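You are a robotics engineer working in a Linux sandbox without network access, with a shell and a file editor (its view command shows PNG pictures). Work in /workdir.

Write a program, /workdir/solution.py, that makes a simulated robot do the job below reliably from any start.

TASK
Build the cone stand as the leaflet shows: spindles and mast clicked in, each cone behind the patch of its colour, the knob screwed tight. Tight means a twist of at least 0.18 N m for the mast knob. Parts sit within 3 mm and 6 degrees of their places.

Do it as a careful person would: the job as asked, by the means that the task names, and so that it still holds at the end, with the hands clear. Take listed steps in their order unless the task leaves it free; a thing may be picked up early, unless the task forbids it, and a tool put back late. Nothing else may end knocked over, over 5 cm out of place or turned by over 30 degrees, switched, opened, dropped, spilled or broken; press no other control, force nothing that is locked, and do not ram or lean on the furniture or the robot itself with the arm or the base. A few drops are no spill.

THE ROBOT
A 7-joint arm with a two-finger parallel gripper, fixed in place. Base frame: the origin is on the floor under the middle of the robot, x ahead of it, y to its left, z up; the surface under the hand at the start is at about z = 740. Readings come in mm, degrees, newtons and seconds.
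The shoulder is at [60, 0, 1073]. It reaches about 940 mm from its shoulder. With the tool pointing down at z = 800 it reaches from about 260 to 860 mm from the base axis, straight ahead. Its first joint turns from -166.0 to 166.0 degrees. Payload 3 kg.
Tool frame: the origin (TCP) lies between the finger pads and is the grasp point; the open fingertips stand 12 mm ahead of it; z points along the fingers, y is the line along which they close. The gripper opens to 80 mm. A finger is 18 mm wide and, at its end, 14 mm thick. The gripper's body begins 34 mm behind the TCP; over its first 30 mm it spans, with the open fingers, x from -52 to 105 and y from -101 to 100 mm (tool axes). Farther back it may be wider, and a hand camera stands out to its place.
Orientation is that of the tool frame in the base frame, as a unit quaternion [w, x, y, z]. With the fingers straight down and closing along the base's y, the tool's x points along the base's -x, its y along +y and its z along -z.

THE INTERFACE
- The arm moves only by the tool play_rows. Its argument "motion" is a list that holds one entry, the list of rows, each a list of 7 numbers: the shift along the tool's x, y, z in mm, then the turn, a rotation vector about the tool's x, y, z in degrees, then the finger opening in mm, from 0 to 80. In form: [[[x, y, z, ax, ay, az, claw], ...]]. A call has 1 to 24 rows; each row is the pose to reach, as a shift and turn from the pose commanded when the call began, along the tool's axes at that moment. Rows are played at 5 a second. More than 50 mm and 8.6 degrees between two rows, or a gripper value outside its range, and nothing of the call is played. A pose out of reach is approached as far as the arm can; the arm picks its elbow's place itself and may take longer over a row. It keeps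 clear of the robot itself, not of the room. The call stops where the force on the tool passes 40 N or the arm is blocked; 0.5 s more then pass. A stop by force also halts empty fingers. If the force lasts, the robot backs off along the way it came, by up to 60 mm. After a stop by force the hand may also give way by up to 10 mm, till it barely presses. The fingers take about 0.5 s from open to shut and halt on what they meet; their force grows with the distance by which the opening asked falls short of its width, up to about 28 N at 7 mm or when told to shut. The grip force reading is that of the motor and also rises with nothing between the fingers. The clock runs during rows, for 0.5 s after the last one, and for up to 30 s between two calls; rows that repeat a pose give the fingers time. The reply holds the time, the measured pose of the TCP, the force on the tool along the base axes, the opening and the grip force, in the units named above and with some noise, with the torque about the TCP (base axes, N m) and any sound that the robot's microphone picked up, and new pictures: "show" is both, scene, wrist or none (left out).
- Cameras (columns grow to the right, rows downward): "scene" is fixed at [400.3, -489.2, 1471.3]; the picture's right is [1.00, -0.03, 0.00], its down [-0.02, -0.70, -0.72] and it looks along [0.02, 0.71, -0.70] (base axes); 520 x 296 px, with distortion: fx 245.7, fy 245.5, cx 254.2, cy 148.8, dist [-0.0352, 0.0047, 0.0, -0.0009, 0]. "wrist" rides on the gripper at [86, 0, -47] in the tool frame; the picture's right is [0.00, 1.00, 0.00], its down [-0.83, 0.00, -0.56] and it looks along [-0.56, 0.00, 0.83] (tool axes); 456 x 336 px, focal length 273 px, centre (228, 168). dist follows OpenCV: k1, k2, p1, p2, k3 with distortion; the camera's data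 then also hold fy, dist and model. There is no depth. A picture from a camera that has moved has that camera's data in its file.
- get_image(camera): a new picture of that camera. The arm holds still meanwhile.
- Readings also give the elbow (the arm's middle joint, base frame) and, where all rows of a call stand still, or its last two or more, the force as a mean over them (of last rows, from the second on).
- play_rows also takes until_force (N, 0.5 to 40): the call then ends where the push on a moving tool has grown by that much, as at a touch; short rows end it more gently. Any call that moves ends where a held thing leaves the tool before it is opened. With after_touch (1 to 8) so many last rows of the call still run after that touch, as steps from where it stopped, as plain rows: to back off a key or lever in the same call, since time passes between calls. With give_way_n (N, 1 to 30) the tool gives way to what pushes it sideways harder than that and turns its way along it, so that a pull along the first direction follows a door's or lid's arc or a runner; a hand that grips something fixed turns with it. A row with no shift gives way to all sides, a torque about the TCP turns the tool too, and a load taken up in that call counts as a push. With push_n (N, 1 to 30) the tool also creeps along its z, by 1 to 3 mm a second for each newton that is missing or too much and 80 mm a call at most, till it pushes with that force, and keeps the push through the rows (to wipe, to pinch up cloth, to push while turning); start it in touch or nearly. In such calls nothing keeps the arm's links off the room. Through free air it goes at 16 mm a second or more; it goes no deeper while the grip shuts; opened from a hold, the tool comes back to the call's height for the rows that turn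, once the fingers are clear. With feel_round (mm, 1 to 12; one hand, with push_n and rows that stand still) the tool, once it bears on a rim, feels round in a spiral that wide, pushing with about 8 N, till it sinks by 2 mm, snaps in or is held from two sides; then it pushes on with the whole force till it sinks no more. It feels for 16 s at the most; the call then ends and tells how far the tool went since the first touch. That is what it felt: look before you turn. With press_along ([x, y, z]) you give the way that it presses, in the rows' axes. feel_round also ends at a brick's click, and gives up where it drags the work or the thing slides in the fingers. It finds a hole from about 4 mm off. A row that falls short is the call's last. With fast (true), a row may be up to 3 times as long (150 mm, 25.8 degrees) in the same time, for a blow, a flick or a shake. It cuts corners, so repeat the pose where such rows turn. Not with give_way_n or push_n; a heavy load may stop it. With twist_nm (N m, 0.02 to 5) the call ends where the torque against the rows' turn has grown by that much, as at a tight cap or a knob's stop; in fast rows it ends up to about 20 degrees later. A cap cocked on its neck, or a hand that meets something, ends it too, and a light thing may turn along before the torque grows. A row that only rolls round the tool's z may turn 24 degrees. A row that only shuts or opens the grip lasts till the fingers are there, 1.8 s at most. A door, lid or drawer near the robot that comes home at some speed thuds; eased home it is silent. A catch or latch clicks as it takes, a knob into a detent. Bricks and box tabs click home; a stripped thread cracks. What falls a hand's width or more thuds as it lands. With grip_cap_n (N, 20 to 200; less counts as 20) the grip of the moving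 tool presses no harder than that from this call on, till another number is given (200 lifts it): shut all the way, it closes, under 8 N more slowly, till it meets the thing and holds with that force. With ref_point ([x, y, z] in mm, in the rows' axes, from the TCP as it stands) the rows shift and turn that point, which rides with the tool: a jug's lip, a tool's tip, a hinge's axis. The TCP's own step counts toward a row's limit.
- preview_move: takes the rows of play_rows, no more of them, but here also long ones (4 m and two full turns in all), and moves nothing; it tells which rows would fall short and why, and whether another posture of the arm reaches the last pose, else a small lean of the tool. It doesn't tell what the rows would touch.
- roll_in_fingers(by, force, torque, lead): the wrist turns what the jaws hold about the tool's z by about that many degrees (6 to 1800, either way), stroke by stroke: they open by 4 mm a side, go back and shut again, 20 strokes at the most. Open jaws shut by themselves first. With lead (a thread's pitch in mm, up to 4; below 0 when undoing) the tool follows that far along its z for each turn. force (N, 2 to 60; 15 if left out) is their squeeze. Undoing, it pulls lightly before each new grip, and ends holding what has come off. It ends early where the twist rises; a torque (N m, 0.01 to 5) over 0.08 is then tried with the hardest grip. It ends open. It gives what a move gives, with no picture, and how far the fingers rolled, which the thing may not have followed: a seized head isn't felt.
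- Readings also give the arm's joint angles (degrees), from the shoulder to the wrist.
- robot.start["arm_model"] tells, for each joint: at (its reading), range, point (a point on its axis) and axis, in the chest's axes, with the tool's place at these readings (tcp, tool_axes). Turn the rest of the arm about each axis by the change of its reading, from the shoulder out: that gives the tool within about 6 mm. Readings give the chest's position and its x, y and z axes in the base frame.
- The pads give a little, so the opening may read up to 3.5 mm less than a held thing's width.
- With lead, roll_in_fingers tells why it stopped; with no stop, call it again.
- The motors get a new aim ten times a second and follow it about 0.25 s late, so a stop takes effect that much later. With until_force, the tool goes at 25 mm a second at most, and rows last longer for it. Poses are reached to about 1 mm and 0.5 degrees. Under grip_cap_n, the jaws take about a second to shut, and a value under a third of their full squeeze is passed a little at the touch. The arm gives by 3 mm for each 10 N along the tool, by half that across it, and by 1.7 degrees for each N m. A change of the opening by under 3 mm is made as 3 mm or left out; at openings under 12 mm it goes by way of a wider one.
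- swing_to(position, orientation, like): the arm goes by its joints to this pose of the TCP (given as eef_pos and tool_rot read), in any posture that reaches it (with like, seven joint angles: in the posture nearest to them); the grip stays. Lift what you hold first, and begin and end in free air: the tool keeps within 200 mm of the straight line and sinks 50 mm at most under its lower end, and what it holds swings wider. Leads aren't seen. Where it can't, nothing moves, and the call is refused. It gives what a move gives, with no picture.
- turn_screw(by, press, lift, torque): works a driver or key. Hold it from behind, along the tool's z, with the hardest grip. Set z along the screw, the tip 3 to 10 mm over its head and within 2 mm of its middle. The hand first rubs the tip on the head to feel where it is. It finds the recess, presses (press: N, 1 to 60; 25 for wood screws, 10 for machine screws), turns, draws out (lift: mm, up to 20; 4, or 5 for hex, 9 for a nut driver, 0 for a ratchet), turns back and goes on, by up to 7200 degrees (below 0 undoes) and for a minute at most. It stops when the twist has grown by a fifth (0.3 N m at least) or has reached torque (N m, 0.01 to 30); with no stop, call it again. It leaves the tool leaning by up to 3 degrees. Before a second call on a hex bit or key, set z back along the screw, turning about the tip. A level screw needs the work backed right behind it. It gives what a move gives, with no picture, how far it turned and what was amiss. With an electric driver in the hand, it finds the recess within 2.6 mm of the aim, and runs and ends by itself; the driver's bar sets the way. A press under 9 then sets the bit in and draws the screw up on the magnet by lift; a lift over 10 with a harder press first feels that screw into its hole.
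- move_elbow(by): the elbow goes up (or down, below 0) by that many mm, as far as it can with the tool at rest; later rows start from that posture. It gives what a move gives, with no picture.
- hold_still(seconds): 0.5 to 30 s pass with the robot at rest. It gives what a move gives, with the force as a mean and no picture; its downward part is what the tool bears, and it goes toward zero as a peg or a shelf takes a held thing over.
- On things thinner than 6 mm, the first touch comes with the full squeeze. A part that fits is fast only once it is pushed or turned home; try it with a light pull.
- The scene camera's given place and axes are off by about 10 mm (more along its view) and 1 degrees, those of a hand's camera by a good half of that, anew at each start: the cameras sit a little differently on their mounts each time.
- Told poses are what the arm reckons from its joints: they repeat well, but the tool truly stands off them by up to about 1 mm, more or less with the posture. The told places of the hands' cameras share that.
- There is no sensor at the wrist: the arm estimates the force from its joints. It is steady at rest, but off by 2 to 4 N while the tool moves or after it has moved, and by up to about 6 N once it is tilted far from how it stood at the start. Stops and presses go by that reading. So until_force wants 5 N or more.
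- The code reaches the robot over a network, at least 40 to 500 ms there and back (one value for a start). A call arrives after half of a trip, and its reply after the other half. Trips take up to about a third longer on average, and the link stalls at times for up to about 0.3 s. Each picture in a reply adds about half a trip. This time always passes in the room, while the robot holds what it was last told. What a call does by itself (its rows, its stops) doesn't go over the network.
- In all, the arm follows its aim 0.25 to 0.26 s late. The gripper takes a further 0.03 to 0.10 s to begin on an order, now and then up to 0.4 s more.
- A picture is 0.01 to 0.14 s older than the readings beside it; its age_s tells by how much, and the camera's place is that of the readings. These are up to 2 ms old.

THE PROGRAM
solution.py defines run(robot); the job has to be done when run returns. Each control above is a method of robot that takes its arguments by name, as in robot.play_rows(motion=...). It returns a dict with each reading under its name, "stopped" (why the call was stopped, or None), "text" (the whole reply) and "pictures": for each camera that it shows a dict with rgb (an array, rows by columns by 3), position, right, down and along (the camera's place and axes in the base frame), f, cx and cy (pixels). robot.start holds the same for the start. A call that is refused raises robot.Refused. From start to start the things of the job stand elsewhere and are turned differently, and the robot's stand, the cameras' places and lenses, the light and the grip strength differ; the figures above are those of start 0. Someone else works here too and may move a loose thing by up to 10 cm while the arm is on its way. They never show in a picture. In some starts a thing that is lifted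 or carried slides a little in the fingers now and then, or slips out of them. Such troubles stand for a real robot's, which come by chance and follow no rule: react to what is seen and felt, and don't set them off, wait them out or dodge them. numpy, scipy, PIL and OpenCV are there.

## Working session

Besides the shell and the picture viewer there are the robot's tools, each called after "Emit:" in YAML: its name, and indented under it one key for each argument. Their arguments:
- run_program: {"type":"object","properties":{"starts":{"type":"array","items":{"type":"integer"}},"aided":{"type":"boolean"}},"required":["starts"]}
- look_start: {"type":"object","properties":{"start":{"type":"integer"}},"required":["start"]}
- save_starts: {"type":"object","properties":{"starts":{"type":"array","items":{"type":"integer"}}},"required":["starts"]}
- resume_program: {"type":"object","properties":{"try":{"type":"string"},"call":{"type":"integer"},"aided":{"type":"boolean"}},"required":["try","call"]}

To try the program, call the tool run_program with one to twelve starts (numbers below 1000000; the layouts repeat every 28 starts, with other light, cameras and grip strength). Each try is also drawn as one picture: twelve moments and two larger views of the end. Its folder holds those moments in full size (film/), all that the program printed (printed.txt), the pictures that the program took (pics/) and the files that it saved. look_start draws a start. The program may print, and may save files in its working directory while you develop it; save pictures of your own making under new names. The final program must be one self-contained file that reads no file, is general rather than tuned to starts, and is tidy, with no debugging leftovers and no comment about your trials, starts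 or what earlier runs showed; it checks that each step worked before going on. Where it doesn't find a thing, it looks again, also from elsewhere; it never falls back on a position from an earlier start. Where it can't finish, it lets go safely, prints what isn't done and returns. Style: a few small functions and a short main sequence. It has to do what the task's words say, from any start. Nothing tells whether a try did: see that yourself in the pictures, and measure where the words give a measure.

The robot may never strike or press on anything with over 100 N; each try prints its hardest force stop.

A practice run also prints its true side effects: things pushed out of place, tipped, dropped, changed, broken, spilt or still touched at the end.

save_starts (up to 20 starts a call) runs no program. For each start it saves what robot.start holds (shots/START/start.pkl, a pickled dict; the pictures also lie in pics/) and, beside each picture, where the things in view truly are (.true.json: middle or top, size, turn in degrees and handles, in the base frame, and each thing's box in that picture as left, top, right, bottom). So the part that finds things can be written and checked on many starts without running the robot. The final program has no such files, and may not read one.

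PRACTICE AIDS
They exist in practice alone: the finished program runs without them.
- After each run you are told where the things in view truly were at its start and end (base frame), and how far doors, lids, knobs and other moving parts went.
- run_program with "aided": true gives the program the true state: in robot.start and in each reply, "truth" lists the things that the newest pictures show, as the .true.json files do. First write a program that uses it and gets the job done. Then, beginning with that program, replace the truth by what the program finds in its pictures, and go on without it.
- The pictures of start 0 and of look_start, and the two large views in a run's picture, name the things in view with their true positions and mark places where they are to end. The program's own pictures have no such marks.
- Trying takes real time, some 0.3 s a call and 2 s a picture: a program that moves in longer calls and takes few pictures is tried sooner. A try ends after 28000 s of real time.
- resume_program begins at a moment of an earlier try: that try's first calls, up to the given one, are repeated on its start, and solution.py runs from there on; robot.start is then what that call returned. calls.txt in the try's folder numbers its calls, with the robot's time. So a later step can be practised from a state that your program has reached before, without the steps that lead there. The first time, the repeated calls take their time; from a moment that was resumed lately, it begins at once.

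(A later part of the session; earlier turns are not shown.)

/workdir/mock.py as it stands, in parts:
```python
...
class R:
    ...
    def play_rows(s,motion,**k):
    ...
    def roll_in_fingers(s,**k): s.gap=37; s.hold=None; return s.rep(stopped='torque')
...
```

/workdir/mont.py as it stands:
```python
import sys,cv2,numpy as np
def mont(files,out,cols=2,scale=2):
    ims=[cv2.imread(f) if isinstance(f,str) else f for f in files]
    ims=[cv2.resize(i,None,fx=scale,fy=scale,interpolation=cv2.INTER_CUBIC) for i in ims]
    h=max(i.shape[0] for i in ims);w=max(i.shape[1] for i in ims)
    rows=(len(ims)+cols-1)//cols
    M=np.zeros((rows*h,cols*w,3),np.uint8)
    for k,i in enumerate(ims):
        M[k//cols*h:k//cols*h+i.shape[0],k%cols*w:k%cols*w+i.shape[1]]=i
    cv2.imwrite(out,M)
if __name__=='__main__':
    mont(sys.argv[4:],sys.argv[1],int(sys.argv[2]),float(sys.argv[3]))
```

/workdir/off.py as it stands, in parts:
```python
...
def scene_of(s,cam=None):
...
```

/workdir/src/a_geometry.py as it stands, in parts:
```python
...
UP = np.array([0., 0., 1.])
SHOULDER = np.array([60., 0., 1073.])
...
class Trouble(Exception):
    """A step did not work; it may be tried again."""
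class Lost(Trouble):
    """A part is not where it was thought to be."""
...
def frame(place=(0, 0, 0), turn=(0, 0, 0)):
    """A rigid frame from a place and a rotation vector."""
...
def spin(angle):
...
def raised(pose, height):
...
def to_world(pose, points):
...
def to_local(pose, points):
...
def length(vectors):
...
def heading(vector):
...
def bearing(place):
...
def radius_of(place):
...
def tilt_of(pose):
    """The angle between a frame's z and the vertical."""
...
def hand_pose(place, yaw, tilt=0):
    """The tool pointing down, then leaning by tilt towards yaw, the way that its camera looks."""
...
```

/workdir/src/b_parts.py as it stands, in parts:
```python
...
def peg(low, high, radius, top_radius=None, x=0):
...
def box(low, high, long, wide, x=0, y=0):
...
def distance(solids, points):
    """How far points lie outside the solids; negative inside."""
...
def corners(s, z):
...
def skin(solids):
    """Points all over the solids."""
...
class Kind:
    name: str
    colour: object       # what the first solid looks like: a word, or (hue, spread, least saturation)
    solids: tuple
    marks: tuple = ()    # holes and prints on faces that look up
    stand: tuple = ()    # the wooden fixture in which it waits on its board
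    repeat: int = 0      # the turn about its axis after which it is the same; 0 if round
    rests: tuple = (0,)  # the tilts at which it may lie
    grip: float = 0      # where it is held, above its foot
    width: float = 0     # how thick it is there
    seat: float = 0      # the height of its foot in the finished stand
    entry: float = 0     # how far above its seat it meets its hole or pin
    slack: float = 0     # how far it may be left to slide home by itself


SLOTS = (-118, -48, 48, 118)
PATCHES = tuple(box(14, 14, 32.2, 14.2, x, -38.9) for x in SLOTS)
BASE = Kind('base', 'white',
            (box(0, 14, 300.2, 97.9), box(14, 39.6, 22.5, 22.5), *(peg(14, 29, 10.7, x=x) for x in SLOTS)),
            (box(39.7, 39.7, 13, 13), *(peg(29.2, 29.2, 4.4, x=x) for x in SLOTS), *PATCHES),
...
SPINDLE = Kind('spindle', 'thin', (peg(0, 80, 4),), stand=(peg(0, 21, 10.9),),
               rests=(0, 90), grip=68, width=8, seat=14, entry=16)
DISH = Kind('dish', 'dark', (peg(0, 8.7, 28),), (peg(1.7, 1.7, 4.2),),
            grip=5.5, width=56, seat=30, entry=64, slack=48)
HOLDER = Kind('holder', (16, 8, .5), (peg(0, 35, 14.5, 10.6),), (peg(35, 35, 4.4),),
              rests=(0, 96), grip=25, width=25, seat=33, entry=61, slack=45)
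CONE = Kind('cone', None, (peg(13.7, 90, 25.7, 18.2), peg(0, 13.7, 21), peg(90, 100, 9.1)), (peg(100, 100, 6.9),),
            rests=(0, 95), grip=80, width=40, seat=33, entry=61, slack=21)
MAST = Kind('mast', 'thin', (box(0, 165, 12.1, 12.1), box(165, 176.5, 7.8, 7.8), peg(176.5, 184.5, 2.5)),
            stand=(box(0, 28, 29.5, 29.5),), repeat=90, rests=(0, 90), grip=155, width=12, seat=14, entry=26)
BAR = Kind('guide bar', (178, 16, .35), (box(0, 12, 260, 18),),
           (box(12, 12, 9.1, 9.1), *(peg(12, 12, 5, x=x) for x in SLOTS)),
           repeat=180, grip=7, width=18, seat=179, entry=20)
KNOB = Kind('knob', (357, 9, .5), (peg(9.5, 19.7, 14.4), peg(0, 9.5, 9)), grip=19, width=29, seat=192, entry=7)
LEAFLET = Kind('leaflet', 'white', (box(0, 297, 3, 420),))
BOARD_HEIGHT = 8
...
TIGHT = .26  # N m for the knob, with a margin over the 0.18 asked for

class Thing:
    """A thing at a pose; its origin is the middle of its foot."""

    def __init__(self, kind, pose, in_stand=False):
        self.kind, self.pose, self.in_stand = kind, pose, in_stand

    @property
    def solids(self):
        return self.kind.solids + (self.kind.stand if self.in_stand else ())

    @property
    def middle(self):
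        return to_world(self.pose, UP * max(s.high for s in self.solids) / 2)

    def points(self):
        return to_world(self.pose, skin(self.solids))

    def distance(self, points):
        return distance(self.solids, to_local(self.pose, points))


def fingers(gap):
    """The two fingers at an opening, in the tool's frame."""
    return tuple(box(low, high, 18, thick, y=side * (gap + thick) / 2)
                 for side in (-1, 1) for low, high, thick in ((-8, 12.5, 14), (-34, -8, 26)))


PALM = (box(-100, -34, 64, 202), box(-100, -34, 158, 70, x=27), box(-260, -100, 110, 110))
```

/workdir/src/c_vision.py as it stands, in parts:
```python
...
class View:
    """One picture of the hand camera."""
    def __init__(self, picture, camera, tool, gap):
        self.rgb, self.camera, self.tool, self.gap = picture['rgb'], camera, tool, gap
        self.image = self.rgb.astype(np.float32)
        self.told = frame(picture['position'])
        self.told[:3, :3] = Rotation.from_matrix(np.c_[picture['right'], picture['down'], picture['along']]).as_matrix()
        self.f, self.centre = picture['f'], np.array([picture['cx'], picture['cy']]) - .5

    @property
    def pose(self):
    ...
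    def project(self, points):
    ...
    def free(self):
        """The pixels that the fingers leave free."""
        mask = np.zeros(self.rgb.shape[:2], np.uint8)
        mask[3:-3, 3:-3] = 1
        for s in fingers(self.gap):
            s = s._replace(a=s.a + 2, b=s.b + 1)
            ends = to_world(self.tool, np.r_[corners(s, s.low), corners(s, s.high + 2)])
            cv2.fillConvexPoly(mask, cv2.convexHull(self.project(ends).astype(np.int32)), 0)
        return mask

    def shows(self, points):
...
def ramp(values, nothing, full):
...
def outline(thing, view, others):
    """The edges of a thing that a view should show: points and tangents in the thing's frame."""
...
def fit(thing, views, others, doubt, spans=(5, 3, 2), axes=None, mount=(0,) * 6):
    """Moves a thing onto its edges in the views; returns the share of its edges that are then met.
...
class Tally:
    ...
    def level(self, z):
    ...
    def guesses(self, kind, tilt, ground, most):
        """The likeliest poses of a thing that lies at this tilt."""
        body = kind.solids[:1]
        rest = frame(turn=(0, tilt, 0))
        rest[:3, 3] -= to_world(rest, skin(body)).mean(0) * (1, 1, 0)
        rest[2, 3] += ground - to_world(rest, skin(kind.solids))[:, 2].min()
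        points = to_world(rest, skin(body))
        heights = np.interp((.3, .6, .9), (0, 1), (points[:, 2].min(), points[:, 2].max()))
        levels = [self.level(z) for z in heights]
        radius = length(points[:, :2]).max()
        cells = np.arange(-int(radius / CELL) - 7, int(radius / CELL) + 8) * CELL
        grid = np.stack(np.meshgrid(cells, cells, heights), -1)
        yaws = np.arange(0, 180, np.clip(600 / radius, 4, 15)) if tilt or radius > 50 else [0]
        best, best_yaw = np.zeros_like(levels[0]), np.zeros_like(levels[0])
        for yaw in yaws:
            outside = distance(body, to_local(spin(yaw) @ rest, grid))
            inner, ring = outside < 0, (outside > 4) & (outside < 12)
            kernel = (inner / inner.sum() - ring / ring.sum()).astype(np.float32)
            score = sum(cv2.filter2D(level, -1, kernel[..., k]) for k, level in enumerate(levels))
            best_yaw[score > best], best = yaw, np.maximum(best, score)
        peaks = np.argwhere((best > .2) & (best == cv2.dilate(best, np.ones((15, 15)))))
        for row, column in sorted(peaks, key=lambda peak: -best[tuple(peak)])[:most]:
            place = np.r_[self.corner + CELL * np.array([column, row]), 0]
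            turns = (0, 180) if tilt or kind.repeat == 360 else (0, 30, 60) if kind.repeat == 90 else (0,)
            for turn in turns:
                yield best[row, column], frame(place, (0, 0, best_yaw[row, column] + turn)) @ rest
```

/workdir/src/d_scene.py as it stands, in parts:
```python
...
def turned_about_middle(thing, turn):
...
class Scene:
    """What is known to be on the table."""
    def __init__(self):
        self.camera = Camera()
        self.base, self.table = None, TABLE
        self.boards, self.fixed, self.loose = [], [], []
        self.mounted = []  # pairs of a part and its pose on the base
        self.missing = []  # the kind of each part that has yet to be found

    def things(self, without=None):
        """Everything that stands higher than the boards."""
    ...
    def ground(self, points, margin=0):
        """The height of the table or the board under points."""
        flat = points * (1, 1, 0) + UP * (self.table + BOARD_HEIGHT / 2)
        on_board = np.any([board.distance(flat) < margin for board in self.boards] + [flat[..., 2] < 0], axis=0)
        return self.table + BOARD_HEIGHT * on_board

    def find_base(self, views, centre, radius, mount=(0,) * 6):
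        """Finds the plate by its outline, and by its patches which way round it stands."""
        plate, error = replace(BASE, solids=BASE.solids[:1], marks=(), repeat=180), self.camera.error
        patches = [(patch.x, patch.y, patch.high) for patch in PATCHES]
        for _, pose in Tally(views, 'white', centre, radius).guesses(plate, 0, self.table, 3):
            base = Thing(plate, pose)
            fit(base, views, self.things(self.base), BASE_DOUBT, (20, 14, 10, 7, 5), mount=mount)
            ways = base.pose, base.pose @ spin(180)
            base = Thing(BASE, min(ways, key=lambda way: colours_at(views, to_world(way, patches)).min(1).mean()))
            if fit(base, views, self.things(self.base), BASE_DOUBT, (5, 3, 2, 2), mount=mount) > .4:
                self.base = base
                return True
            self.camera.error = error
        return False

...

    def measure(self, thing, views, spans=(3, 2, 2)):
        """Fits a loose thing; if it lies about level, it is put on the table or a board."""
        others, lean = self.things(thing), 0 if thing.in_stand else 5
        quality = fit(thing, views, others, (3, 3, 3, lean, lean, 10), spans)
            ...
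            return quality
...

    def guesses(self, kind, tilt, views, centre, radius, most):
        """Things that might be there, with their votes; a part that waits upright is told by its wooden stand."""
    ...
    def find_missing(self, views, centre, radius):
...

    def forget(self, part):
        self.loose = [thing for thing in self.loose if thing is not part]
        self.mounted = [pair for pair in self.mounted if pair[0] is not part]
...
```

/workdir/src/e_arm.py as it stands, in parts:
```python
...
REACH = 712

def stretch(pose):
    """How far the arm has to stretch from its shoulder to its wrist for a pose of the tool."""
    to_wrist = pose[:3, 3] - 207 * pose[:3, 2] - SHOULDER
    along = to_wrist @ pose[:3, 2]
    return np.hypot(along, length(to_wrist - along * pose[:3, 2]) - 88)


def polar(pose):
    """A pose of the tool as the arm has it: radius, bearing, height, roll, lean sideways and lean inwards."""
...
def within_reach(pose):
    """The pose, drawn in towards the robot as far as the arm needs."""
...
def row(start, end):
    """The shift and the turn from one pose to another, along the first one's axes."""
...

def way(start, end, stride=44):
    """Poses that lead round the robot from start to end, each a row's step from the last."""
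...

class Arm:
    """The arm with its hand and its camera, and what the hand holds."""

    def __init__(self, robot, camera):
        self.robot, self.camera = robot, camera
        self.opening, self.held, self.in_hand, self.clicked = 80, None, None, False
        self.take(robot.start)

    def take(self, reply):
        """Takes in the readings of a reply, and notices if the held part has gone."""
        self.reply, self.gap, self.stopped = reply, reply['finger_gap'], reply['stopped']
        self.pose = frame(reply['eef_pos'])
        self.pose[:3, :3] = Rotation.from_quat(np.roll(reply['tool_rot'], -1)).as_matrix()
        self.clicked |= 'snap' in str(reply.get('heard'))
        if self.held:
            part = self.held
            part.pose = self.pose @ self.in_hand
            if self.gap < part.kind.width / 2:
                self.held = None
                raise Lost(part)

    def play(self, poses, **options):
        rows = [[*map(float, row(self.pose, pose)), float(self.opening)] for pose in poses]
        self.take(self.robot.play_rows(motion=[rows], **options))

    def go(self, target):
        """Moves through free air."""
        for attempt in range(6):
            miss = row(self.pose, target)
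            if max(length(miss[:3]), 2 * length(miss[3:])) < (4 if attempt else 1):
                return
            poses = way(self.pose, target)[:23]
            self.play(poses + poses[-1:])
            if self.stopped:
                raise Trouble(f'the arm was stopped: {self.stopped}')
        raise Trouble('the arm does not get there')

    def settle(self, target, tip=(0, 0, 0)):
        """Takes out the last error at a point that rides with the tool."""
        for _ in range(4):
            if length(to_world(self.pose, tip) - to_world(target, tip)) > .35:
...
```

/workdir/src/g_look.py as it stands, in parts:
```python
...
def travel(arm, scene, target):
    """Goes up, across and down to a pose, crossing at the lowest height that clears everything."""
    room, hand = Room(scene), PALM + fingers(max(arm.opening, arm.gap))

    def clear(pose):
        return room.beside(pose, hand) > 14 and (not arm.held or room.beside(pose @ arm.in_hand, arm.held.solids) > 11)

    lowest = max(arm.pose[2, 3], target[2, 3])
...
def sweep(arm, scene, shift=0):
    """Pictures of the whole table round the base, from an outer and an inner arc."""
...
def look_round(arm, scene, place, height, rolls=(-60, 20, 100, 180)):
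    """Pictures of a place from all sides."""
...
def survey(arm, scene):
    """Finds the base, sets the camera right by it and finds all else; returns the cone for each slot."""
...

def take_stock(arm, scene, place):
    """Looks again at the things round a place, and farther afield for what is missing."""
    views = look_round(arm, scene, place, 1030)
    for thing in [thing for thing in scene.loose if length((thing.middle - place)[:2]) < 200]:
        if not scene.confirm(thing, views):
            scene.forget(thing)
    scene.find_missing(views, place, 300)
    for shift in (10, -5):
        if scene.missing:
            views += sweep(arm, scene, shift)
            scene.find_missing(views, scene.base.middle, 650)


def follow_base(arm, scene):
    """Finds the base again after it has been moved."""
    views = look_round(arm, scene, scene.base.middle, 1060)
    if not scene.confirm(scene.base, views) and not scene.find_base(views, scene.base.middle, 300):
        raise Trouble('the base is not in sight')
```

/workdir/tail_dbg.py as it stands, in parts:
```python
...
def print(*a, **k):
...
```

```bash
cd /workdir && cp -r src src_v1 && python3 - <<'E'
import re
def sub(f,a,b,n=1):
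    s=open(f).read(); assert a in s,(f,a); open(f,'w').write(s.replace(a,b,n))
# ---- parts
sub('src/b_parts.py','''def fingers(gap):
    """The two fingers at an opening, in the tool's frame."""
    return tuple(box(low, high, 18, thick, y=side * (gap + thick) / 2)
                 for side in (-1, 1) for low, high, thick in ((-8, 12.5, 14), (-34, -8, 26)))


PALM = (box(-100, -34, 64, 202), box(-100, -34, 158, 70, x=27), box(-260, -100, 110, 110))
''','''def fingers(gap, stroke=0):
    """The two fingers in the tool's frame, with the space that each sweeps as it opens by stroke."""
    return tuple(box(low, high, 18, thick + stroke, y=side * (gap + thick + stroke) / 2)
                 for side in (-1, 1) for low, high, thick in ((-8, 12.5, 14), (-34, -8, 26)))


PAD = (box(-5.6, 11.4, 17, 80),)
PALM = (box(-100, -34, 64, 202), box(-100, -34, 158, 70, x=27), box(-260, -100, 110, 110))
WRIST = (peg(-62, 62, 62),)
''')
# ---- vision
sub('src/c_vision.py','''        self.rgb, self.camera, self.tool, self.gap = picture['rgb'], camera, tool, gap
        self.image = self.rgb.astype(np.float32)
''','''        self.rgb, self.camera, self.tool, self.gap = picture['rgb'], camera, tool, gap
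        self.image = self.rgb.astype(np.float32)
        self.blinds = []  # the corners of what rides with the hand and hides the room
        for s in fingers(gap - 2, 2):
            s = s._replace(a=s.a + 2)
            self.blinds.append(to_world(tool, np.r_[corners(s, s.low), corners(s, s.high + 2)]))
''')
sub('src/c_vision.py','''        """The pixels that the fingers leave free."""
        mask = np.zeros(self.rgb.shape[:2], np.uint8)
        mask[3:-3, 3:-3] = 1
        for s in fingers(self.gap):
            s = s._replace(a=s.a + 2, b=s.b + 1)
            ends = to_world(self.tool, np.r_[corners(s, s.low), corners(s, s.high + 2)])
            cv2.fillConvexPoly(mask, cv2.convexHull(self.project(ends).astype(np.int32)), 0)
        return mask
''','''        """The pixels that the hand leaves free."""
        mask = np.zeros(self.rgb.shape[:2], np.uint8)
        mask[3:-3, 3:-3] = 1
        for blind in self.blinds:
            cv2.fillConvexPoly(mask, cv2.convexHull(self.project(blind).astype(np.int32)), 0)
        return mask
''')
# ---- scene
sub('src/d_scene.py','''        """The height of the table or the board under points."""
        flat = points * (1, 1, 0) + UP * (self.table + BOARD_HEIGHT / 2)
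        on_board = np.any([board.distance(flat) < margin for board in self.boards] + [flat[..., 2] < 0], axis=0)
        return self.table + BOARD_HEIGHT * on_board
''','''        """The height of the table, the board or the base's plate under points."""
        heights = np.full(points.shape[:-1], self.table)
        for slab in (*self.boards, self.base) if self.base else ():
            s, local = slab.solids[0], abs(to_local(slab.pose, points))
            heights[(local[..., 0] < s.a + margin) & (local[..., 1] < s.b + margin)] = self.table + s.high
        return heights
''')
s=open('src/d_scene.py').read()
a=s.index('    def measure(self'); b=s.index('    def guesses(self')
s=s[:a]+'''    def measure(self, thing, views):
        """Fits a loose thing; if it fits as well when laid on the ground in one of its ways, it is laid so."""
        others, lean = self.things(thing), 0 if thing.in_stand else 5
        quality = fit(thing, views, others, (3, 3, 3, lean, lean, 10), (3, 2, 2))
        free, tilt, axis = thing.pose, tilt_of(thing.pose), np.cross(UP, thing.pose[:3, 2])
        rest = min(thing.kind.rests, key=lambda rest: abs(rest - tilt))
        thing.pose = turned_about_middle(thing, axis / (length(axis) + 1e-9) * (rest - tilt))
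        height = thing.points()[:, 2].min() - self.table
        sink = min((height - level for level in (0, BOARD_HEIGHT, PLATE.high)), key=abs)
        if abs(rest - tilt) < 6 and abs(sink) < 4:
            thing.pose = raised(thing.pose, -sink)
            resting = fit(thing, views, others, (3, 3, .3, 0, 0, 5), (3, 2))
            if resting > quality - .05:
                return resting
        thing.pose = free
        return quality

    def examine(self, thing, views):
        """Measures a thing from a rough guess; at the edge of a board or of the plate it may lean."""
        fit(thing, views, self.things(thing), (8, 8, 4, 0, 0, 15), (10, 7, 5))
        starts, results = [thing.pose], []
        if thing.kind is DISH and np.ptp(self.ground(thing.points())) > 0:
            middle = np.r_[thing.middle[:2], self.ground(thing.points()).max() + 4]
            starts += [frame(middle, 15 * spin(angle)[:3, 0]) @ frame(-4.4 * UP) for angle in range(0, 360, 45)]
        for thing.pose in starts:
            results.append((self.measure(thing, views), thing.pose))
        quality, thing.pose = max(results, key=lambda result: result[0])
        return quality

    def in_sight(self, thing, views):
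        """Whether the views should show enough of a thing to tell if it is there."""
        return sum(len(outline(thing, view, self.things(thing))[0]) for view in views) > 60

    def confirm(self, thing, views, least=.45):
        """Corrects a thing's pose from new views; tells whether they show it there."""
        before = thing.pose
        resting = min(abs(tilt_of(before) - rest) for rest in thing.kind.rests) < .5
        doubt = (2, 2, .3, 0, 0, 1) if thing is self.base else (3, 3, .3, 0, 0, 3) if resting else (3, 3, 1, 2, 2, 3)
        if fit(thing, views, self.things(thing), doubt, (8, 5, 3, 2)) > least:
            return True
        thing.pose = before
        return False

'''+s[b:]
s=s.replace("self.missing = []  # the kind of each part that has yet to be found\n","self.missing = []  # the kind of each part that has yet to be found\n        self.shunned = []  # poses of the tool at which something went wrong\n")
open('src/d_scene.py','w').write(s)
sub('src/b_parts.py','''BASE = Kind('base', 'white',
            (box(0, 14, 300.2, 97.9), box''','''PLATE = box(0, 14, 300.2, 97.9)
BASE = Kind('base', 'white',
            (PLATE, box''')
sub('src/d_scene.py','solids=BASE.solids[:1], marks','solids=(PLATE,), marks')
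# ---- arm
sub('src/e_arm.py','''def stretch(pose):
    """How far the arm has to stretch from its shoulder to its wrist for a pose of the tool."""
    to_wrist = pose[:3, 3] - 207 * pose[:3, 2] - SHOULDER
    along = to_wrist @ pose[:3, 2]
    return np.hypot(along, length(to_wrist - along * pose[:3, 2]) - 88)
''','''def wrist_of(pose):
    """About where the arm's wrist is for a pose of the tool: behind it, and off its axis towards the shoulder."""
    axis, behind = pose[:3, 2], pose[:3, 3] - 207 * pose[:3, 2]
    aside = SHOULDER - behind - (SHOULDER - behind) @ axis * axis
    return behind + 88 * aside / length(aside)


def stretch(pose):
    return length(wrist_of(pose) - SHOULDER)
''')
s=open('src/e_arm.py').read()
s=s[:s.index('class Arm:')]+'''class Arm:
    """The arm with its hand and its camera, and what the hand holds."""

    def __init__(self, robot, camera):
        self.robot, self.camera = robot, camera
        self.opening, self.clicked = 80, False
        self.held, self.in_hand, self.origin = None, None, None  # the part, its pose in the tool's frame and where it lay
        self.take(robot.start)

    def take(self, reply):
        """Takes in the readings of a reply, and notices if the held part has gone."""
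        self.reply, self.gap, self.stopped = reply, reply['finger_gap'], reply['stopped']
        self.pose = frame(reply['eef_pos'])
        self.pose[:3, :3] = Rotation.from_quat(np.roll(reply['tool_rot'], -1)).as_matrix()
        self.clicked |= 'snap' in str(reply.get('heard'))
        if self.held:
            part = self.held
            part.pose = self.pose @ self.in_hand
            if self.gap < part.kind.width / 2 or 'left the tool' in str(self.stopped):
                self.held = None
                raise Lost(part)

    def play(self, poses, **options):
        rows = [[*map(float, row(self.pose, pose)), float(self.opening)] for pose in poses]
        try:
            reply = self.robot.play_rows(motion=[rows], **options)
        except self.robot.Refused as refusal:
            raise Trouble(f'a move was refused ({refusal})')
        self.take(reply)

    def go(self, target):
        """Moves through free air, gently if it carries something."""
        for attempt in range(7):
            miss = row(self.pose, target)
            if max(length(miss[:3]), 2 * length(miss[3:])) < (4 if attempt else 1):
                return
            poses = way(self.pose, target, 26 if self.held else 44)[:23]
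            self.play(poses + poses[-1:])
            if self.stopped:
                raise Trouble('the arm has met something')
        raise Trouble('the arm does not get there')

    def settle(self, target, tip=(0, 0, 0)):
        """Takes out the last error at a point that rides with the tool."""
        for _ in range(3):
            if length(to_world(self.pose, tip) - to_world(target, tip)) > .35:
                self.play([target] * 2)

    def feel(self, target, force=7):
        """Moves slowly to a pose; tells whether the hand met something on the way."""
        stride = max(1.5, length(row(self.pose, target)[:3]) / 20)
        self.play(way(self.pose, target, stride)[:23] + [target], until_force=force)
        return bool(self.stopped)

    def push(self, force, **options):
        """Pushes straight down, then eases off."""
        self.play([self.pose] * 10, push_n=force, press_along=[float(-v) for v in self.pose[2, :3]], **options)
        self.play([raised(self.pose, .3 * max(0, self.reply['wrist_force'][2] - 2))] * 2)

    def rise(self, height):
        self.go(within_reach(raised(self.pose, height)))

    def open(self, opening):
        self.opening = min(80, opening)
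        self.play([self.pose] * 2)

    def look(self):
        """Takes a picture, and measures the held part in it."""
        self.play([self.pose] * 2, show='wrist')
        view = View(self.reply['pictures']['wrist'], self.camera, self.pose, self.gap)
        if self.held:
            self.measure_held(view)
            view.blinds.append(np.concatenate([self.held.points() + 1.5 * side * self.pose[:3, 1] for side in (-1, 1)]))
        return view

    def measure_held(self, view):
        """Fits the held part, which may have slid or swung between the fingers."""
        down, best = -self.pose[2, :3] * (1, 0, 1), .35
        slips = [(0, frame())] + [(.03, frame(way * slide)) for slide in (4, 8, 12, 16) for way in (down, UP)]
        slips += [(.05, frame(turn=(0, swing, 0))) for swing in (-8, 8, -16, 16, *range(-90, -20, 10), *range(30, 100, 10))]
        for doubt, start in [(doubt, self.pose @ slip @ self.in_hand) for doubt, slip in slips]:
            if best < .82:
                seen = Thing(self.held.kind, start)
                quality = fit(seen, [view], [], (2, .4, 2, .7, 3, 1), (8, 5, 3, 2), axes=self.pose) - doubt
                if quality > best:
                    best, self.held.pose, self.in_hand = quality, seen.pose, np.linalg.inv(self.pose) @ seen.pose
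'''
open('src/e_arm.py','w').write(s)
E
cat > src/f_plan.py <<'E'


# ---------------------------------------------------------------- planning

RISE = 45   # how far the hand keeps back from a part, and lifts it to draw it out of its stand
PLAY = 12   # how much wider than a part the fingers open
HOVER = 20  # how far above its entry a part is looked at
TIP = 1.5   # how far the fingertips stay above the ground
THIN = 6    # with a shorter strip of a part between the pads, the fingertips go right down to the ground

# start, end: the part's poses; hold: the tool in the part's frame; drop: how far above the end the part is let go
Grasp = namedtuple('Grasp', 'cost part start hold end drop', defaults=(np.inf, None, None, None, None, 0))


def cheapest(grasps):
    return min(grasps, key=lambda grasp: grasp.cost, default=Grasp())


class Room:
    """The space that the things leave free."""

    def __init__(self, scene, without=None):
        self.scene = scene
        cloud = np.concatenate([np.zeros((0, 3)), *(thing.points() for thing in scene.things(without))])
        self.cloud = cloud[cloud[:, 2] > scene.ground(cloud, 1) + 1]

    def beside(self, pose, solids):
        """How far solids at a pose stay from the things."""
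        points = to_world(pose, skin(solids))
        near = ((self.cloud > points.min(0) - 30) & (self.cloud < points.max(0) + 30)).all(1)
        return distance(solids, to_local(pose, self.cloud[near])).min(initial=30)

    def below(self, pose, solids):
        """How far solids at a pose stay above the ground."""
        points = to_world(pose, skin(solids))
        points = points[points[:, 2] < points[:, 2].min() + PLATE.high]
        return (points[:, 2] - self.scene.ground(points, 3)).min()

    def clearance(self, pose, solids):
        return min(self.beside(pose, solids), self.below(pose, solids))

    def hand_clearance(self, pose, gap):
        """How far the hand and the wrist stay from everything, but for the fingertips from the ground."""
        body = min(self.clearance(pose, PALM), self.clearance(frame(wrist_of(pose)), WRIST))
        return min(body - 2, self.beside(pose, fingers(gap)))

    def crowding(self, pose, gap):
        """What it costs to have the hand there; infinite if it would touch something."""
        clearance = self.hand_clearance(pose, gap)
        bad_luck = sum(length(row(pose, other) * (1, 1, 1, 4, 4, 4)) < 80 for other in self.scene.shunned)
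        return 3 * ramp(clearance, 12, 0) + 2 * bad_luck if clearance > 1.5 else np.inf


def strain(pose, rise):
    """What it costs the arm to take a pose and to rise from it; infinite if it cannot."""
    reach = max(stretch(pose), stretch(raised(pose, rise)))
    if reach > REACH:
        return np.inf
    radius, _, _, roll, sideways, inwards = polar(pose)
    if not -100 < roll < 190 or -inwards > min(47, radius / 13) or tilt_of(pose) < 80:
        return np.inf
    lean = (np.hypot(sideways, inwards) + abs(sideways) / 2 + max(inwards, 0) / 2) / 16
    return 3 * ramp(reach, 680, REACH) + ((roll - 45) / 135) ** 2 + lean


def variants(kind, pose):
    """A pose in those of its equal ways that leave its y, along which the fingers close, about level."""
    first = 0 if kind.repeat else heading(pose[2, :3])
    turned = [pose @ spin(first + turn) for turn in range(0, 360, kind.repeat or 15)]
    return [pose for pose in turned if abs(pose[2, 1]) < (.25 if kind.repeat else .1)]


def bite(room, kind, start, hold, tip=TIP):
    """The tool's pose for a hold with the fingertips kept off the ground, and the strip of the part between the pads."""
    pose = start @ hold
    pose = raised(pose, max(0, tip - room.below(pose, fingers(kind.width - 1, PLAY / 2))))
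    line = [(hold[0, 3], 0, z) for z in np.arange(kind.solids[0].low, kind.solids[0].high, .25)]
    return pose, np.sum(distance(PAD, to_local(pose, to_world(start, line))) < 0) / 4


def picking(room, part, start, hold):
    """What it costs to take a part with a hold."""
    kind = part.kind
    pose, strip = bite(room, kind, start, hold)
    if strip < THIN:
        pose, strip = bite(room, kind, start, hold, 0)
    if strip < 3.5 or distance(PALM, to_local(pose, part.points())).min() < 2:
        return np.inf
    crowding = max(room.crowding(pose @ frame(-back * UP), kind.width + PLAY) for back in (0, RISE / 2, RISE))
    return strain(pose, RISE) + crowding + 4 * ramp(strip, 10, 3) + 20 * abs(start[2, 1]) + abs(hold[0, 3]) / 20


def placing(room, kind, hold, ends, mounting, limit=np.inf):
    """The cheapest way to bring a part that is so held to one of the ends."""
    best = Grasp(limit)
    entry, slack, price = (kind.entry, kind.slack, 1 / 12) if mounting else (0, 42, 1 / 3)
    for end in sorted(ends, key=lambda end: strain(raised(end @ hold, slack), 0)):
        for drop in range(0, slack + 1, 3):
            pose = raised(end @ hold, drop)
            cost = strain(pose, max(0, entry + HOVER - drop)) + drop * price
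            if cost < best.cost and room.below(pose, fingers(kind.width, PLAY / 2)) > -.5:
                best = cheapest([best, Grasp(cost + room.crowding(pose, kind.width + PLAY), end=end, drop=drop)])
            if cost == np.inf and drop == 0 and strain(raised(pose, slack), 0) == np.inf:
                break
    return best if best.cost < limit else Grasp()


def plan(scene, part, end, mounting=True, limit=np.inf):
    """The cheapest way to take a part and bring it to a pose; its cost is infinite if there is none under the limit."""
    room, kind, best = Room(scene, part), part.kind, Grasp(limit)
    starts, ends = variants(kind, part.pose), variants(kind, end)
    tilts = (0,) if mounting and kind is KNOB else range(-180, 180, 5)
    shifts = (-100, -50, 0, 50, 100) if kind is BAR and not mounting else (0,)
    holds = [hand_pose((shift, 0, kind.grip), 0, tilt) for tilt in tilts for shift in shifts]
    leans = [[180 - max((tilt_of(pose @ hold) for pose in poses[:4]), default=0) for poses in (starts, ends)] for hold in holds]
    for (first, second), hold in sorted(zip(leans, holds), key=lambda entry: sum(entry[0])):
        if first > 65 or second > 100 or (first + second) / 16 > best.cost:
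            continue
        taking = Grasp(best.cost - second / 16)
        for effort, start in sorted(((strain(start @ hold, RISE), start) for start in starts), key=lambda entry: entry[0]):
            if effort < taking.cost:
                taking = cheapest([taking, Grasp(picking(room, part, start, hold), start=start)])
        if taking.start is not None:
            held = np.linalg.inv(taking.start) @ bite(room, kind, taking.start, hold)[0]
            leaving = placing(room, kind, held, ends, mounting, best.cost - taking.cost)
            best = cheapest([best, Grasp(taking.cost + leaving.cost, part, taking.start, hold, leaving.end, leaving.drop)])
    return best if best.cost < limit else Grasp()


def spare_places(scene, part, tilt):
    """Free places on the boards where a part could lie at a tilt, the handier ones first."""
    room, kind, options = Room(scene, part), part.kind, []
    rest = resting(kind, tilt, scene.table + BOARD_HEIGHT)
    lies = heading(part.pose[:3, 2 if tilt_of(part.pose) > 45 else 0])
    for board in scene.boards:
        for spot in to_world(board.pose, [(x, y, 0) for x in range(-150, 151, 30) for y in range(-150, 151, 30)]):
            for turn in range(-180, 180, 30) if tilt or kind.repeat else (0,):
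                pose = frame(spot * (1, 1, 0), (0, 0, lies + turn)) @ rest
                effort = abs(radius_of(spot) - 600) + .4 * length(spot - part.middle) + .3 * abs(turn)
                if (scene.ground(to_world(pose, skin(kind.solids)[::9]), -8) > scene.table).mean() > .85:
                    options.append((effort - 8 * min(room.beside(frame(spot), (peg(0, 60, 40),)), 30), pose))
    options.sort(key=lambda option: option[0])
    return (pose for _, pose in options if room.beside(pose, kind.solids) >= 20)


def plan_detour(scene, part, seat):
    """A way to put a part down where the hand can then take it to its seat, or at least nearer to upright."""
    best, home = Grasp(), part.pose
    for tilt in part.kind.lays:
        last_resort = 50 + tilt / 3 if tilt < tilt_of(home) - 20 else np.inf
        for _, pose in zip(range(30), spare_places(scene, part, tilt) if tilt < tilt_of(home) + 30 else ()):
            there = plan(scene, part, pose, mounting=False, limit=best.cost)
            if there.cost < best.cost:
                part.pose = pose
                onward = min(plan(scene, part, seat, limit=best.cost - there.cost).cost, last_resort)
                part.pose = home
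                best = cheapest([best, there._replace(cost=there.cost + onward + length((pose - home)[:3, 3]) / 80)])
    return best
E
python3 - <<'E'
def sub(f,a,b,n=1):
    s=open(f).read(); assert a in s,(f,a); open(f,'w').write(s.replace(a,b,n))
sub('/workdir/src/b_parts.py','''    rests: tuple = (0,)  # the tilts at which it may lie
''','''    rests: tuple = (0,)  # the tilts at which it may be found
    lays: tuple = (0,)   # the tilts at which it may be put down
''')
sub('/workdir/src/b_parts.py','rests=(0, 90), grip=68','rests=(0, 90), lays=(90,), grip=68')
sub('/workdir/src/b_parts.py','rests=(0, 96), grip=25','rests=(0, 96, 180), lays=(0, 96), grip=25')
sub('/workdir/src/b_parts.py','rests=(0, 95), grip=80','rests=(0, 95), lays=(0, 95), grip=80')
sub('/workdir/src/b_parts.py','rests=(0, 90), grip=155','rests=(0, 90), lays=(90,), grip=155')
sub('/workdir/src/b_parts.py','peg(0, 9.5, 9)), grip=19','peg(0, 9.5, 9)),\n            rests=(0, 60, 90, 180), lays=(0, 60, 100), grip=19')
sub('/workdir/src/b_parts.py','''class Thing:
''','''def resting(kind, tilt, ground):
    """The pose of a thing that lies at a tilt on the ground, with its first solid over the origin."""
    pose = frame(turn=(0, tilt, 0))
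    pose[:2, 3] = -to_world(pose, skin(kind.solids[:1])).mean(0)[:2]
    return raised(pose, ground - to_world(pose, skin(kind.solids))[:, 2].min())


class Thing:
''')
sub('/workdir/src/c_vision.py','''        body = kind.solids[:1]
        rest = frame(turn=(0, tilt, 0))
        rest[:3, 3] -= to_world(rest, skin(body)).mean(0) * (1, 1, 0)
        rest[2, 3] += ground - to_world(rest, skin(kind.solids))[:, 2].min()
''','''        body, rest, lying = kind.solids[:1], resting(kind, tilt, ground), 0 < tilt < 180
''')
sub('/workdir/src/c_vision.py','if tilt or radius > 50 else','if lying or radius > 50 else')
sub('/workdir/src/c_vision.py','(0, 180) if tilt or kind.repeat == 360 else','(0, 180) if lying else')
s=open('/workdir/src/d_scene.py').read()
s=s.replace('resting = fit(','laid = fit(').replace('if resting > quality','if laid > quality').replace('return resting','return laid').replace('resting = min(abs','at_rest = min(abs').replace('if resting else','if at_rest else')
open('/workdir/src/d_scene.py','w').write(s)
E
```

```text
(no output)
```

```bash
cd /workdir && python3 - <<'E'
def sub(f,a,b,n=1):
    s=open(f).read(); assert a in s,(f,a); open(f,'w').write(s.replace(a,b,n))
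f='src/f_plan.py'
sub(f,'''    pose = start @ hold
    pose = raised(pose, max(0, tip - room.below(pose, fingers(kind.width - 1, PLAY / 2))))
    line = [(hold[0, 3], 0, z) for z in np.arange(kind.solids[0].low, kind.solids[0].high, .25)]
    return pose, np.sum(distance(PAD, to_local(pose, to_world(start, line))) < 0) / 4
''','''    pose, body = start @ hold, kind.solids[0]
    pose = raised(pose, max(0, TIP - room.below(pose, fingers(kind.width - 1, PLAY / 2))))
    x = 0 if body.round else np.clip(hold[0, 3], 2 - body.a, body.a - 2)
    line = to_world(start, np.arange(body.low, body.high, .25)[:, None] * UP + (x, 0, 0))
    return pose, np.sum(distance(PAD, to_local(pose, line + UP * deeper)) < 0) / 4
''')
sub(f,'def bite(room, kind, start, hold, tip=TIP):','def bite(room, kind, start, hold, deeper=0):')
sub(f,'pose, strip = bite(room, kind, start, hold, 0)','_, strip = bite(room, kind, start, hold, TIP)')
sub(f,'taking.start, hold, leaving.end','taking.start, held, leaving.end')
sub('src/e_arm.py','''def way(start''','''def apart(one, other):
    """How far two poses differ, with a degree counted as 2 mm."""
    return length(row(one, other) * (1, 1, 1, 2, 2, 2))


def way(start''')
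sub('src/e_arm.py','''            miss = row(self.pose, target)
            if max(length(miss[:3]), 2 * length(miss[3:])) < (4 if attempt else 1):
''','''            if apart(self.pose, target) < (5 if attempt else 1):
''')
sub(f,'length(row(pose, other) * (1, 1, 1, 4, 4, 4)) < 80','apart(pose, other) < 70')
sub('src/b_parts.py','seat=192, entry=7)','seat=192, entry=7, slack=5)')
g='src/g_look.py'
sub(g,'''    room, hand = Room(scene), PALM + fingers(max(arm.opening, arm.gap))

    def clear(pose):
        return room.beside(pose, hand) > 14 and (not arm.held or room.beside(pose @ arm.in_hand, arm.held.solids) > 11)
''','''    room, gap = Room(scene), max(arm.opening, arm.gap)

    def clear(pose):
        return (min(room.hand_clearance(pose, gap), room.below(pose, fingers(gap))) > 12
                and (not arm.held or room.clearance(pose @ arm.in_hand, arm.held.solids) > HOVER - 3))
''')
s=open(g).read()
s=s[:s.index('def take_stock')]+'''def take_stock(arm, scene, place):
    """Looks again at the things round a place, and farther afield for what is missing."""
    views = look_round(arm, scene, place, 1010)
    for thing in [thing for thing in scene.loose if length((thing.middle - place)[:2]) < 200]:
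        if scene.in_sight(thing, views) and not scene.confirm(thing, views, .55):
            scene.forget(thing)
    if scene.in_sight(scene.base, views) and not scene.confirm(scene.base, views):
        follow_base(arm, scene)
    scene.find_missing(views, place, 300)
    for shift in (10, -5):
        if scene.missing:
            views += sweep(arm, scene, shift)
            scene.find_missing(views, scene.base.middle, 650)


def follow_base(arm, scene):
    """Finds the base again, as it may have been moved."""
    views = look_round(arm, scene, scene.base.middle, 1080 if arm.held else 1010)
    if not scene.confirm(scene.base, views) and not scene.find_base(views, scene.base.middle, 300):
        raise Trouble('the base is not in sight')
'''
open(g,'w').write(s)
E
cat > src/h_skills.py <<'E'


# ---------------------------------------------------------------- handling

def pick(arm, scene, grasp):
    """Takes a part, after a last look at it, and lifts it."""
    part, kind = grasp.part, grasp.part.kind
    part.pose, arm.opening = grasp.start, min(80, kind.width + PLAY)
    travel(arm, scene, grasp.start @ grasp.hold @ frame(-RISE * UP))
    if not scene.confirm(part, [arm.look()]):
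        raise Lost(part)
    if length((part.pose - grasp.start)[:3, 3]) > 4:
        raise Trouble(f'the {kind.name} has shifted')
    pose, strip = bite(Room(scene, part), kind, part.pose, grasp.hold)
    arm.go(pose @ frame(-RISE * UP))
    if not arm.feel(pose):
        arm.settle(pose)
        if strip < THIN:
            arm.play([raised(pose, -TIP - .5)] * 3)
    elif apart(arm.pose, pose) > 4:
        raise Lost(part)
    arm.open(0)
    if abs(arm.gap - kind.width) > min(5, kind.width / 3):
        raise Lost(part)
    scene.take_up(part)
    arm.held, arm.origin, arm.in_hand = part, part.pose, np.linalg.inv(grasp.hold)
    arm.in_hand[:3, 3] += row(arm.pose, part.pose @ grasp.hold)[:3] * (1, 0, 1)
    if arm.feel(raised(arm.pose, RISE), 20):
        raise Trouble(f'the {kind.name} does not come free')
    if tilt_of(arm.origin) > 20:
        arm.look()


def carrying_to(arm, pose, height=0):
    """The pose of the tool that has the held part so high above a pose."""
    return raised(pose, height) @ np.linalg.inv(arm.in_hand)


def let_go(arm):
    arm.held = None
    arm.open(max(arm.gap, arm.opening) + PLAY)
    arm.rise(RISE)


def set_down(arm, scene, pose, drop=0):
    """Puts the held part on a free place."""
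    part = arm.held
    travel(arm, scene, carrying_to(arm, pose, RISE))
    arm.look()
    if apart(arm.pose, carrying_to(arm, pose, RISE)) < 25:
        arm.go(carrying_to(arm, pose, RISE))
    arm.feel(raised(arm.pose, (drop or -2) - RISE), 6)
    scene.loose.append(part)
    let_go(arm)


def draw_base_in(arm, scene):
    """Slides the base a little nearer, by its square boss, if its farthest hole is hard to reach."""
    far = max(to_world(scene.base.pose, [(x, 0, 0) for x in SLOTS]), key=radius_of)
    inwards, points = -spin(bearing(far))[:3, 0], scene.base.points()
    shifts = [shift for shift in (15, 24, 33, 42) if shift < radius_of(far) - 835
              and all(thing.distance(points + shift * inwards).min() > 8 for thing in scene.boards + scene.things(scene.base))]
    if not shifts:
        return
    holds = [scene.base.pose @ hand_pose(UP * BASE.grip, yaw, tilt) for yaw in (0, 180) for tilt in range(-30, 31, 10)]
    pose, arm.opening = min(holds, key=lambda pose: strain(pose, RISE)), BASE.width + PLAY
    travel(arm, scene, raised(pose, RISE))
    if scene.confirm(scene.base, [arm.look()]) and not arm.feel(pose):
        arm.open(0)
        arm.feel(frame(shifts[-1] * inwards) @ arm.pose, 15)
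        scene.base.pose = frame(arm.pose[:3, 3] * (1, 1, 0) - pose[:3, 3] * (1, 1, 0)) @ scene.base.pose
    let_go(arm)
    follow_base(arm, scene)


# ---------------------------------------------------------------- mounting

def hover(arm, scene, grasp, on_base):
    """Brings the held part over its place, with part and base freshly measured; returns the grasp as it then is."""
    kind = arm.held.kind
    for _ in range(5):
        seat = scene.base.pose @ on_base
        end = min(variants(kind, seat), key=lambda end: apart(end, grasp.end))
        if apart(carrying_to(arm, end), grasp.end @ grasp.hold) > 8:
            hold = np.linalg.inv(arm.in_hand)
            grasp = placing(Room(scene), kind, hold, variants(kind, seat), True)._replace(hold=hold)
            if grasp.cost == np.inf:
                raise Trouble(f'the {kind.name} cannot be brought to its place as it is held')
            end = grasp.end
        travel(arm, scene, carrying_to(arm, end, kind.entry + HOVER))
        view = arm.look()
        if scene.in_sight(scene.base, [view]) and not scene.confirm(scene.base, [view]):
            follow_base(arm, scene)
            continue
        end = scene.base.pose @ on_base @ np.linalg.inv(seat) @ end
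        if apart(arm.pose, carrying_to(arm, end, kind.entry + HOVER)) < 8:
            return grasp._replace(end=end)
    raise Trouble(f'the {kind.name} does not stay put in the hand')


def insert(arm, seat, drop):
    """Lowers the held part into its seat, feeling for the way in if it bears; tells whether it went in."""
    part, kind = arm.held, arm.held.kind

    def inside():
        return arm.clicked or (part.pose - seat)[2, 3] < max(kind.slack + 4, kind.entry / 2)

    arm.go(carrying_to(arm, seat, kind.entry + HOVER))
    if not arm.feel(carrying_to(arm, seat, kind.entry + 5)):
        arm.settle(carrying_to(arm, seat, kind.entry + 5), arm.in_hand[:3, 3])
        arm.feel(carrying_to(arm, seat, drop or -1))
    if not inside():
        arm.push(8, feel_round=3)
    return inside()


def screw_tight(arm):
    """Turns the knob till the twist reaches the torque; tells whether it did."""
    arm.held = None
    for _ in range(5):
        arm.take(arm.robot.roll_in_fingers(by=1080, force=15, torque=TIGHT, lead=1))
        if arm.stopped:
            break
    return 'torque' in str(arm.stopped)


def fit_in(arm, scene, grasp, on_base):
    """Puts the held part in its place, makes it fast and lets go; tells whether it is fast."""
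    kind, arm.clicked = arm.held.kind, False
    for attempt in range(3):
        if attempt == 2:
            follow_base(arm, scene)
        grasp = hover(arm, scene, grasp, on_base)
        if insert(arm, grasp.end, grasp.drop):
            break
        if arm.feel(raised(arm.pose, HOVER), 10):
            break
    else:
        raise Trouble(f'the {kind.name} does not go in')
    for force in (16, 25):
        if kind.stand and not arm.clicked:
            arm.push(force)
    return screw_tight(arm) if kind is KNOB else arm.clicked or not kind.stand


def press_top(arm, scene, part):
    """Presses a standing part down with the shut fingers; tells whether it clicked."""
    top = to_world(part.pose, UP * part.kind.solids[-1].high)
    poses = [hand_pose(top, bearing(top) + yaw, tilt) @ frame(-12.5 * UP)
             for yaw, tilt in [(yaw, 0) for yaw in range(-60, 181, 30)] + [(0, tilt) for tilt in range(5, 46, 5)]]
    room = Room(scene, part)
    pose = min(poses, key=lambda pose: strain(pose, HOVER) + room.crowding(pose, 0))
    arm.open(0)
    travel(arm, scene, raised(pose, HOVER))
    arm.feel(raised(pose, -3))
    for force in (20, 30, 30):
        if not arm.clicked:
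            arm.push(force)
    if not arm.clicked:
        arm.feel(raised(arm.pose, -12), 30)
    arm.rise(RISE)
    return arm.clicked


def is_seated(arm, scene, part):
    """Whether a look, or else a look from all sides, shows a mounted part at its place."""
    return scene.shows_seated(part, [arm.look()]) or scene.shows_seated(part, look_round(arm, scene, part.middle, 1010))


def mount(arm, scene, grasp):
    """Takes a part, puts it in its place on the base, makes it fast and checks it."""
    part, on_base = grasp.part, np.linalg.inv(scene.base.pose) @ grasp.end
    pick(arm, scene, grasp)
    try:
        fast = fit_in(arm, scene, grasp, on_base)
    except Lost:
        if length((part.pose - scene.base.pose @ on_base)[:2, 3]) > 15:
            raise
        fast = part.kind is not KNOB and (arm.clicked or not part.kind.stand)
    let_go(arm)
    scene.mounted.append((part, on_base))
    if not is_seated(arm, scene, part):
        raise Lost(part)
    if not fast and not (screw_again(arm, scene, part) if part.kind is KNOB else press_top(arm, scene, part)):
        raise Lost(part)


def screw_again(arm, scene, knob):
    """Takes hold of the knob on its stud and tightens it; tells whether it got tight."""
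    poses = [pose @ hand_pose(UP * KNOB.grip, 0) for pose in variants(KNOB, knob.pose)]
    pose, arm.opening = min(poses, key=lambda pose: strain(pose, RISE)), KNOB.width + PLAY
    travel(arm, scene, raised(pose, RISE))
    tight = not arm.feel(raised(pose, 2)) and screw_tight(arm)
    let_go(arm)
    return tight and is_seated(arm, scene, knob)
E
cat > src/i_main.py <<'E'


# ---------------------------------------------------------------- the job

def leaflet_steps(scene, cones):
    """The leaflet's steps, each a list of parts and their places along the base, the farthest first."""
    slots = sorted(SLOTS, key=lambda x: -radius_of(to_world(scene.base.pose, (x, 0, 0))))
    rows = [[(kind, x) for x in slots] for kind in (SPINDLE, DISH, HOLDER)]
    return [*rows, [(cones[x], x) for x in slots], [(MAST, 0)], [(BAR, 0)], [(KNOB, 0)]]


def choose(scene, planner, step):
    """The first entry of a step that the planner finds a grasp for, and the cheapest such grasp."""
    for kind, x in step:
        seat = scene.base.pose @ frame((x, 0, kind.seat))
        grasp = cheapest(planner(scene, part, seat) for part in scene.loose if part.kind is kind)
        if grasp.cost < np.inf:
            return (kind, x), grasp
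    return None, None


def advance(arm, scene, step):
    """Mounts one part of a step, or else puts one where it can be taken better."""
    entry, grasp = choose(scene, plan, step)
    if grasp:
        mount(arm, scene, grasp)
        step.remove(entry)
        return
    _, grasp = choose(scene, plan_detour, step)
    if not grasp:
        raise Trouble(f'no {step[0][0].name} can be brought to its place')
    pick(arm, scene, grasp)
    set_down(arm, scene, grasp.end, grasp.drop)
    take_stock(arm, scene, grasp.part.middle)


def free_hand(arm, scene):
    """Puts a held part back where it lay, and draws the hand up."""
    if arm.held:
        set_down(arm, scene, arm.origin)
    else:
        let_go(arm)


def work_off(arm, scene, step):
    """Mounts the parts of a step; after a setback it frees the hand and takes stock."""
    place = None
    for _ in range(len(step) + 10):
        try:
            if place is not None:
                free_hand(arm, scene)
                take_stock(arm, scene, place)
                place = None
            advance(arm, scene, step)
        except Lost as lost:
            print(f'Setback: {lost}.')
            place = lost.part.middle
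            scene.forget(lost.part)
        except Trouble as trouble:
            print(f'Setback: {trouble}.')
            place = (arm.origin if arm.held else arm.pose)[:3, 3]
            scene.shunned.append(arm.pose)
        if not step:
            return
    raise Trouble('too many setbacks')


def run(robot):
    scene = Scene()
    arm = Arm(robot, scene.camera)
    steps = []
    try:
        steps = leaflet_steps(scene, survey(arm, scene))
        if scene.missing:
            take_stock(arm, scene, scene.base.middle)
        draw_base_in(arm, scene)
        for step in steps:
            work_off(arm, scene, step)
        print('The cone stand is built.')
    except (Trouble, robot.Refused) as trouble:
        print(f'Stopped: {trouble}. Not done:', ', '.join(kind.name for step in steps for kind, _ in step) or 'everything')
        free_hand(arm, scene)
E
python3 - <<'E'
def sub(f,a,b,n=1):
    s=open(f).read(); assert a in s,(f,a); open(f,'w').write(s.replace(a,b,n))
sub('/workdir/src/d_scene.py','''    def forget(self, part):
''','''    def shows_seated(self, part, views):
        """Whether the views show a mounted part at its place."""
        others = self.things(part)
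        seen = Thing(part.kind, part.pose)
        return fit(seen, views, others, (1.5, 1.5, 3, 2, 2, 2), (4, 3, 2)) > .5 and length(seen.middle - part.middle) < 3

    def take_up(self, part):
        """Notes that a part has been taken; its stand stays behind."""
        self.loose.remove(part)
        if part.in_stand:
            self.fixed.append(Thing(replace(part.kind, solids=part.kind.stand), part.pose))
            part.in_stand = False

    def forget(self, part):
''')
sub('/workdir/src/h_skills.py','''        end = scene.base.pose @ on_base @ np.linalg.inv(seat) @ end
''','''        end = scene.base.pose @ on_base @ np.linalg.inv(seat) @ end
''')
E
cat > t13.py <<'E'
from off import *
def desc(g):
    if g.cost==np.inf: return 'NONE'
    a=polar(g.start@g.hold); p=raised(g.end@g.hold,g.drop); b=polar(p)
    return f"c{g.cost:.1f} l{180-tilt_of(g.start@g.hold):.0f}/{180-tilt_of(p):.0f} r{a[0]:.0f}/{a[3]:.0f}>{b[0]:.0f}/{b[3]:.0f} d{g.drop:.0f}"
if __name__=='__main__':
  for s in sys.argv[1:]:
    sc=scene_of(s); t0=time.time(); o=[]
    for step in leaflet_steps(sc,sc.cones):
        while step:
            e,g=choose(sc,plan,step)
            if not g:
                t1=time.time(); _,d=choose(sc,plan_detour,step)
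                if not d: o.append('FAIL '+step[0][0].name); break
                o.append(f'DETOUR {d.part.kind.name} {desc(d)} {time.time()-t1:.0f}s'); d.part.pose=d.end; continue
            if g.cost>7: o.append(e[0].name+' '+desc(g))
            sc.take_up(g.part); sc.mounted.append((g.part,np.linalg.inv(sc.base.pose)@g.end)); step.remove(e)
    print('==',s,round(time.time()-t0),'s',' | '.join(o),flush=True)
E
export OMP_NUM_THREADS=1; (python3 t13.py 0 2 8 14 16 > o0.txt 2>&1 &) ; python3 t13.py 17 18 20 22 25 > o1.txt 2>&1; sleep 20; cat o0.txt o1.txt
```

```text
== 0 41 s DETOUR guide bar c10.4 l0/0 r787/63>759/95 d0 5s
== 2 36 s dish c8.5 l15/15 r506/18>820/-3 d45
== 8 36 s cone c7.4 l20/20 r848/35>703/-3 d0 | mast c8.7 l30/30 r874/37>661/-61 d0 | DETOUR guide bar c14.3 l10/10 r801/55>762/84 d0 4s
== 14 44 s dish c11.6 l15/15 r470/31>847/7 d48 | holder c7.9 l20/20 r568/-1>847/7 d42 | holder c10.9 l16/80 r706/112>612/115 d15 | cone c8.8 l30/30 r866/38>778/53 d0 | mast c11.1 l45/45 r897/34>730/98 d0 | DETOUR guide bar c13.8 l10/10 r810/51>656/11 d0 4s
== 16 37 s holder c14.4 l26/70 r458/-94>485/-70 d45 | holder c14.8 l26/70 r544/-83>430/71 d45
== 17 48 s dish c9.3 l20/20 r494/1>832/-10 d45 | holder c11.7 l16/80 r557/114>651/122 d21 | cone c8.1 l30/30 r863/41>776/-7 d0 | mast c10.0 l40/40 r895/31>739/-49 d0 | DETOUR guide bar c11.8 l5/5 r792/47>648/6 d0 4s
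== 18 39 s dish c7.2 l10/10 r436/10>802/-5 d39 | holder c10.7 l16/80 r586/109>595/124 d15
== 20 35 s holder c10.6 l16/80 r505/84>478/114 d15
== 22 44 s dish c15.0 l30/30 r546/177>871/155 d48 | dish c7.5 l15/15 r550/9>805/-24 d33 | holder c10.6 l25/25 r716/63>871/-10 d45 | cone c7.9 l35/35 r864/172>805/171 d0 | mast c11.2 l45/45 r905/27>761/-67 d0 | DETOUR guide bar c12.1 l0/0 r786/43>747/74 d0 4s
== 25 34 s dish c11.9 l20/20 r423/6>848/-20 d48 | holder c8.1 l20/20 r487/9>848/-5 d42 | guide bar c7.2 l15/15 r819/50>732/12 d0
```

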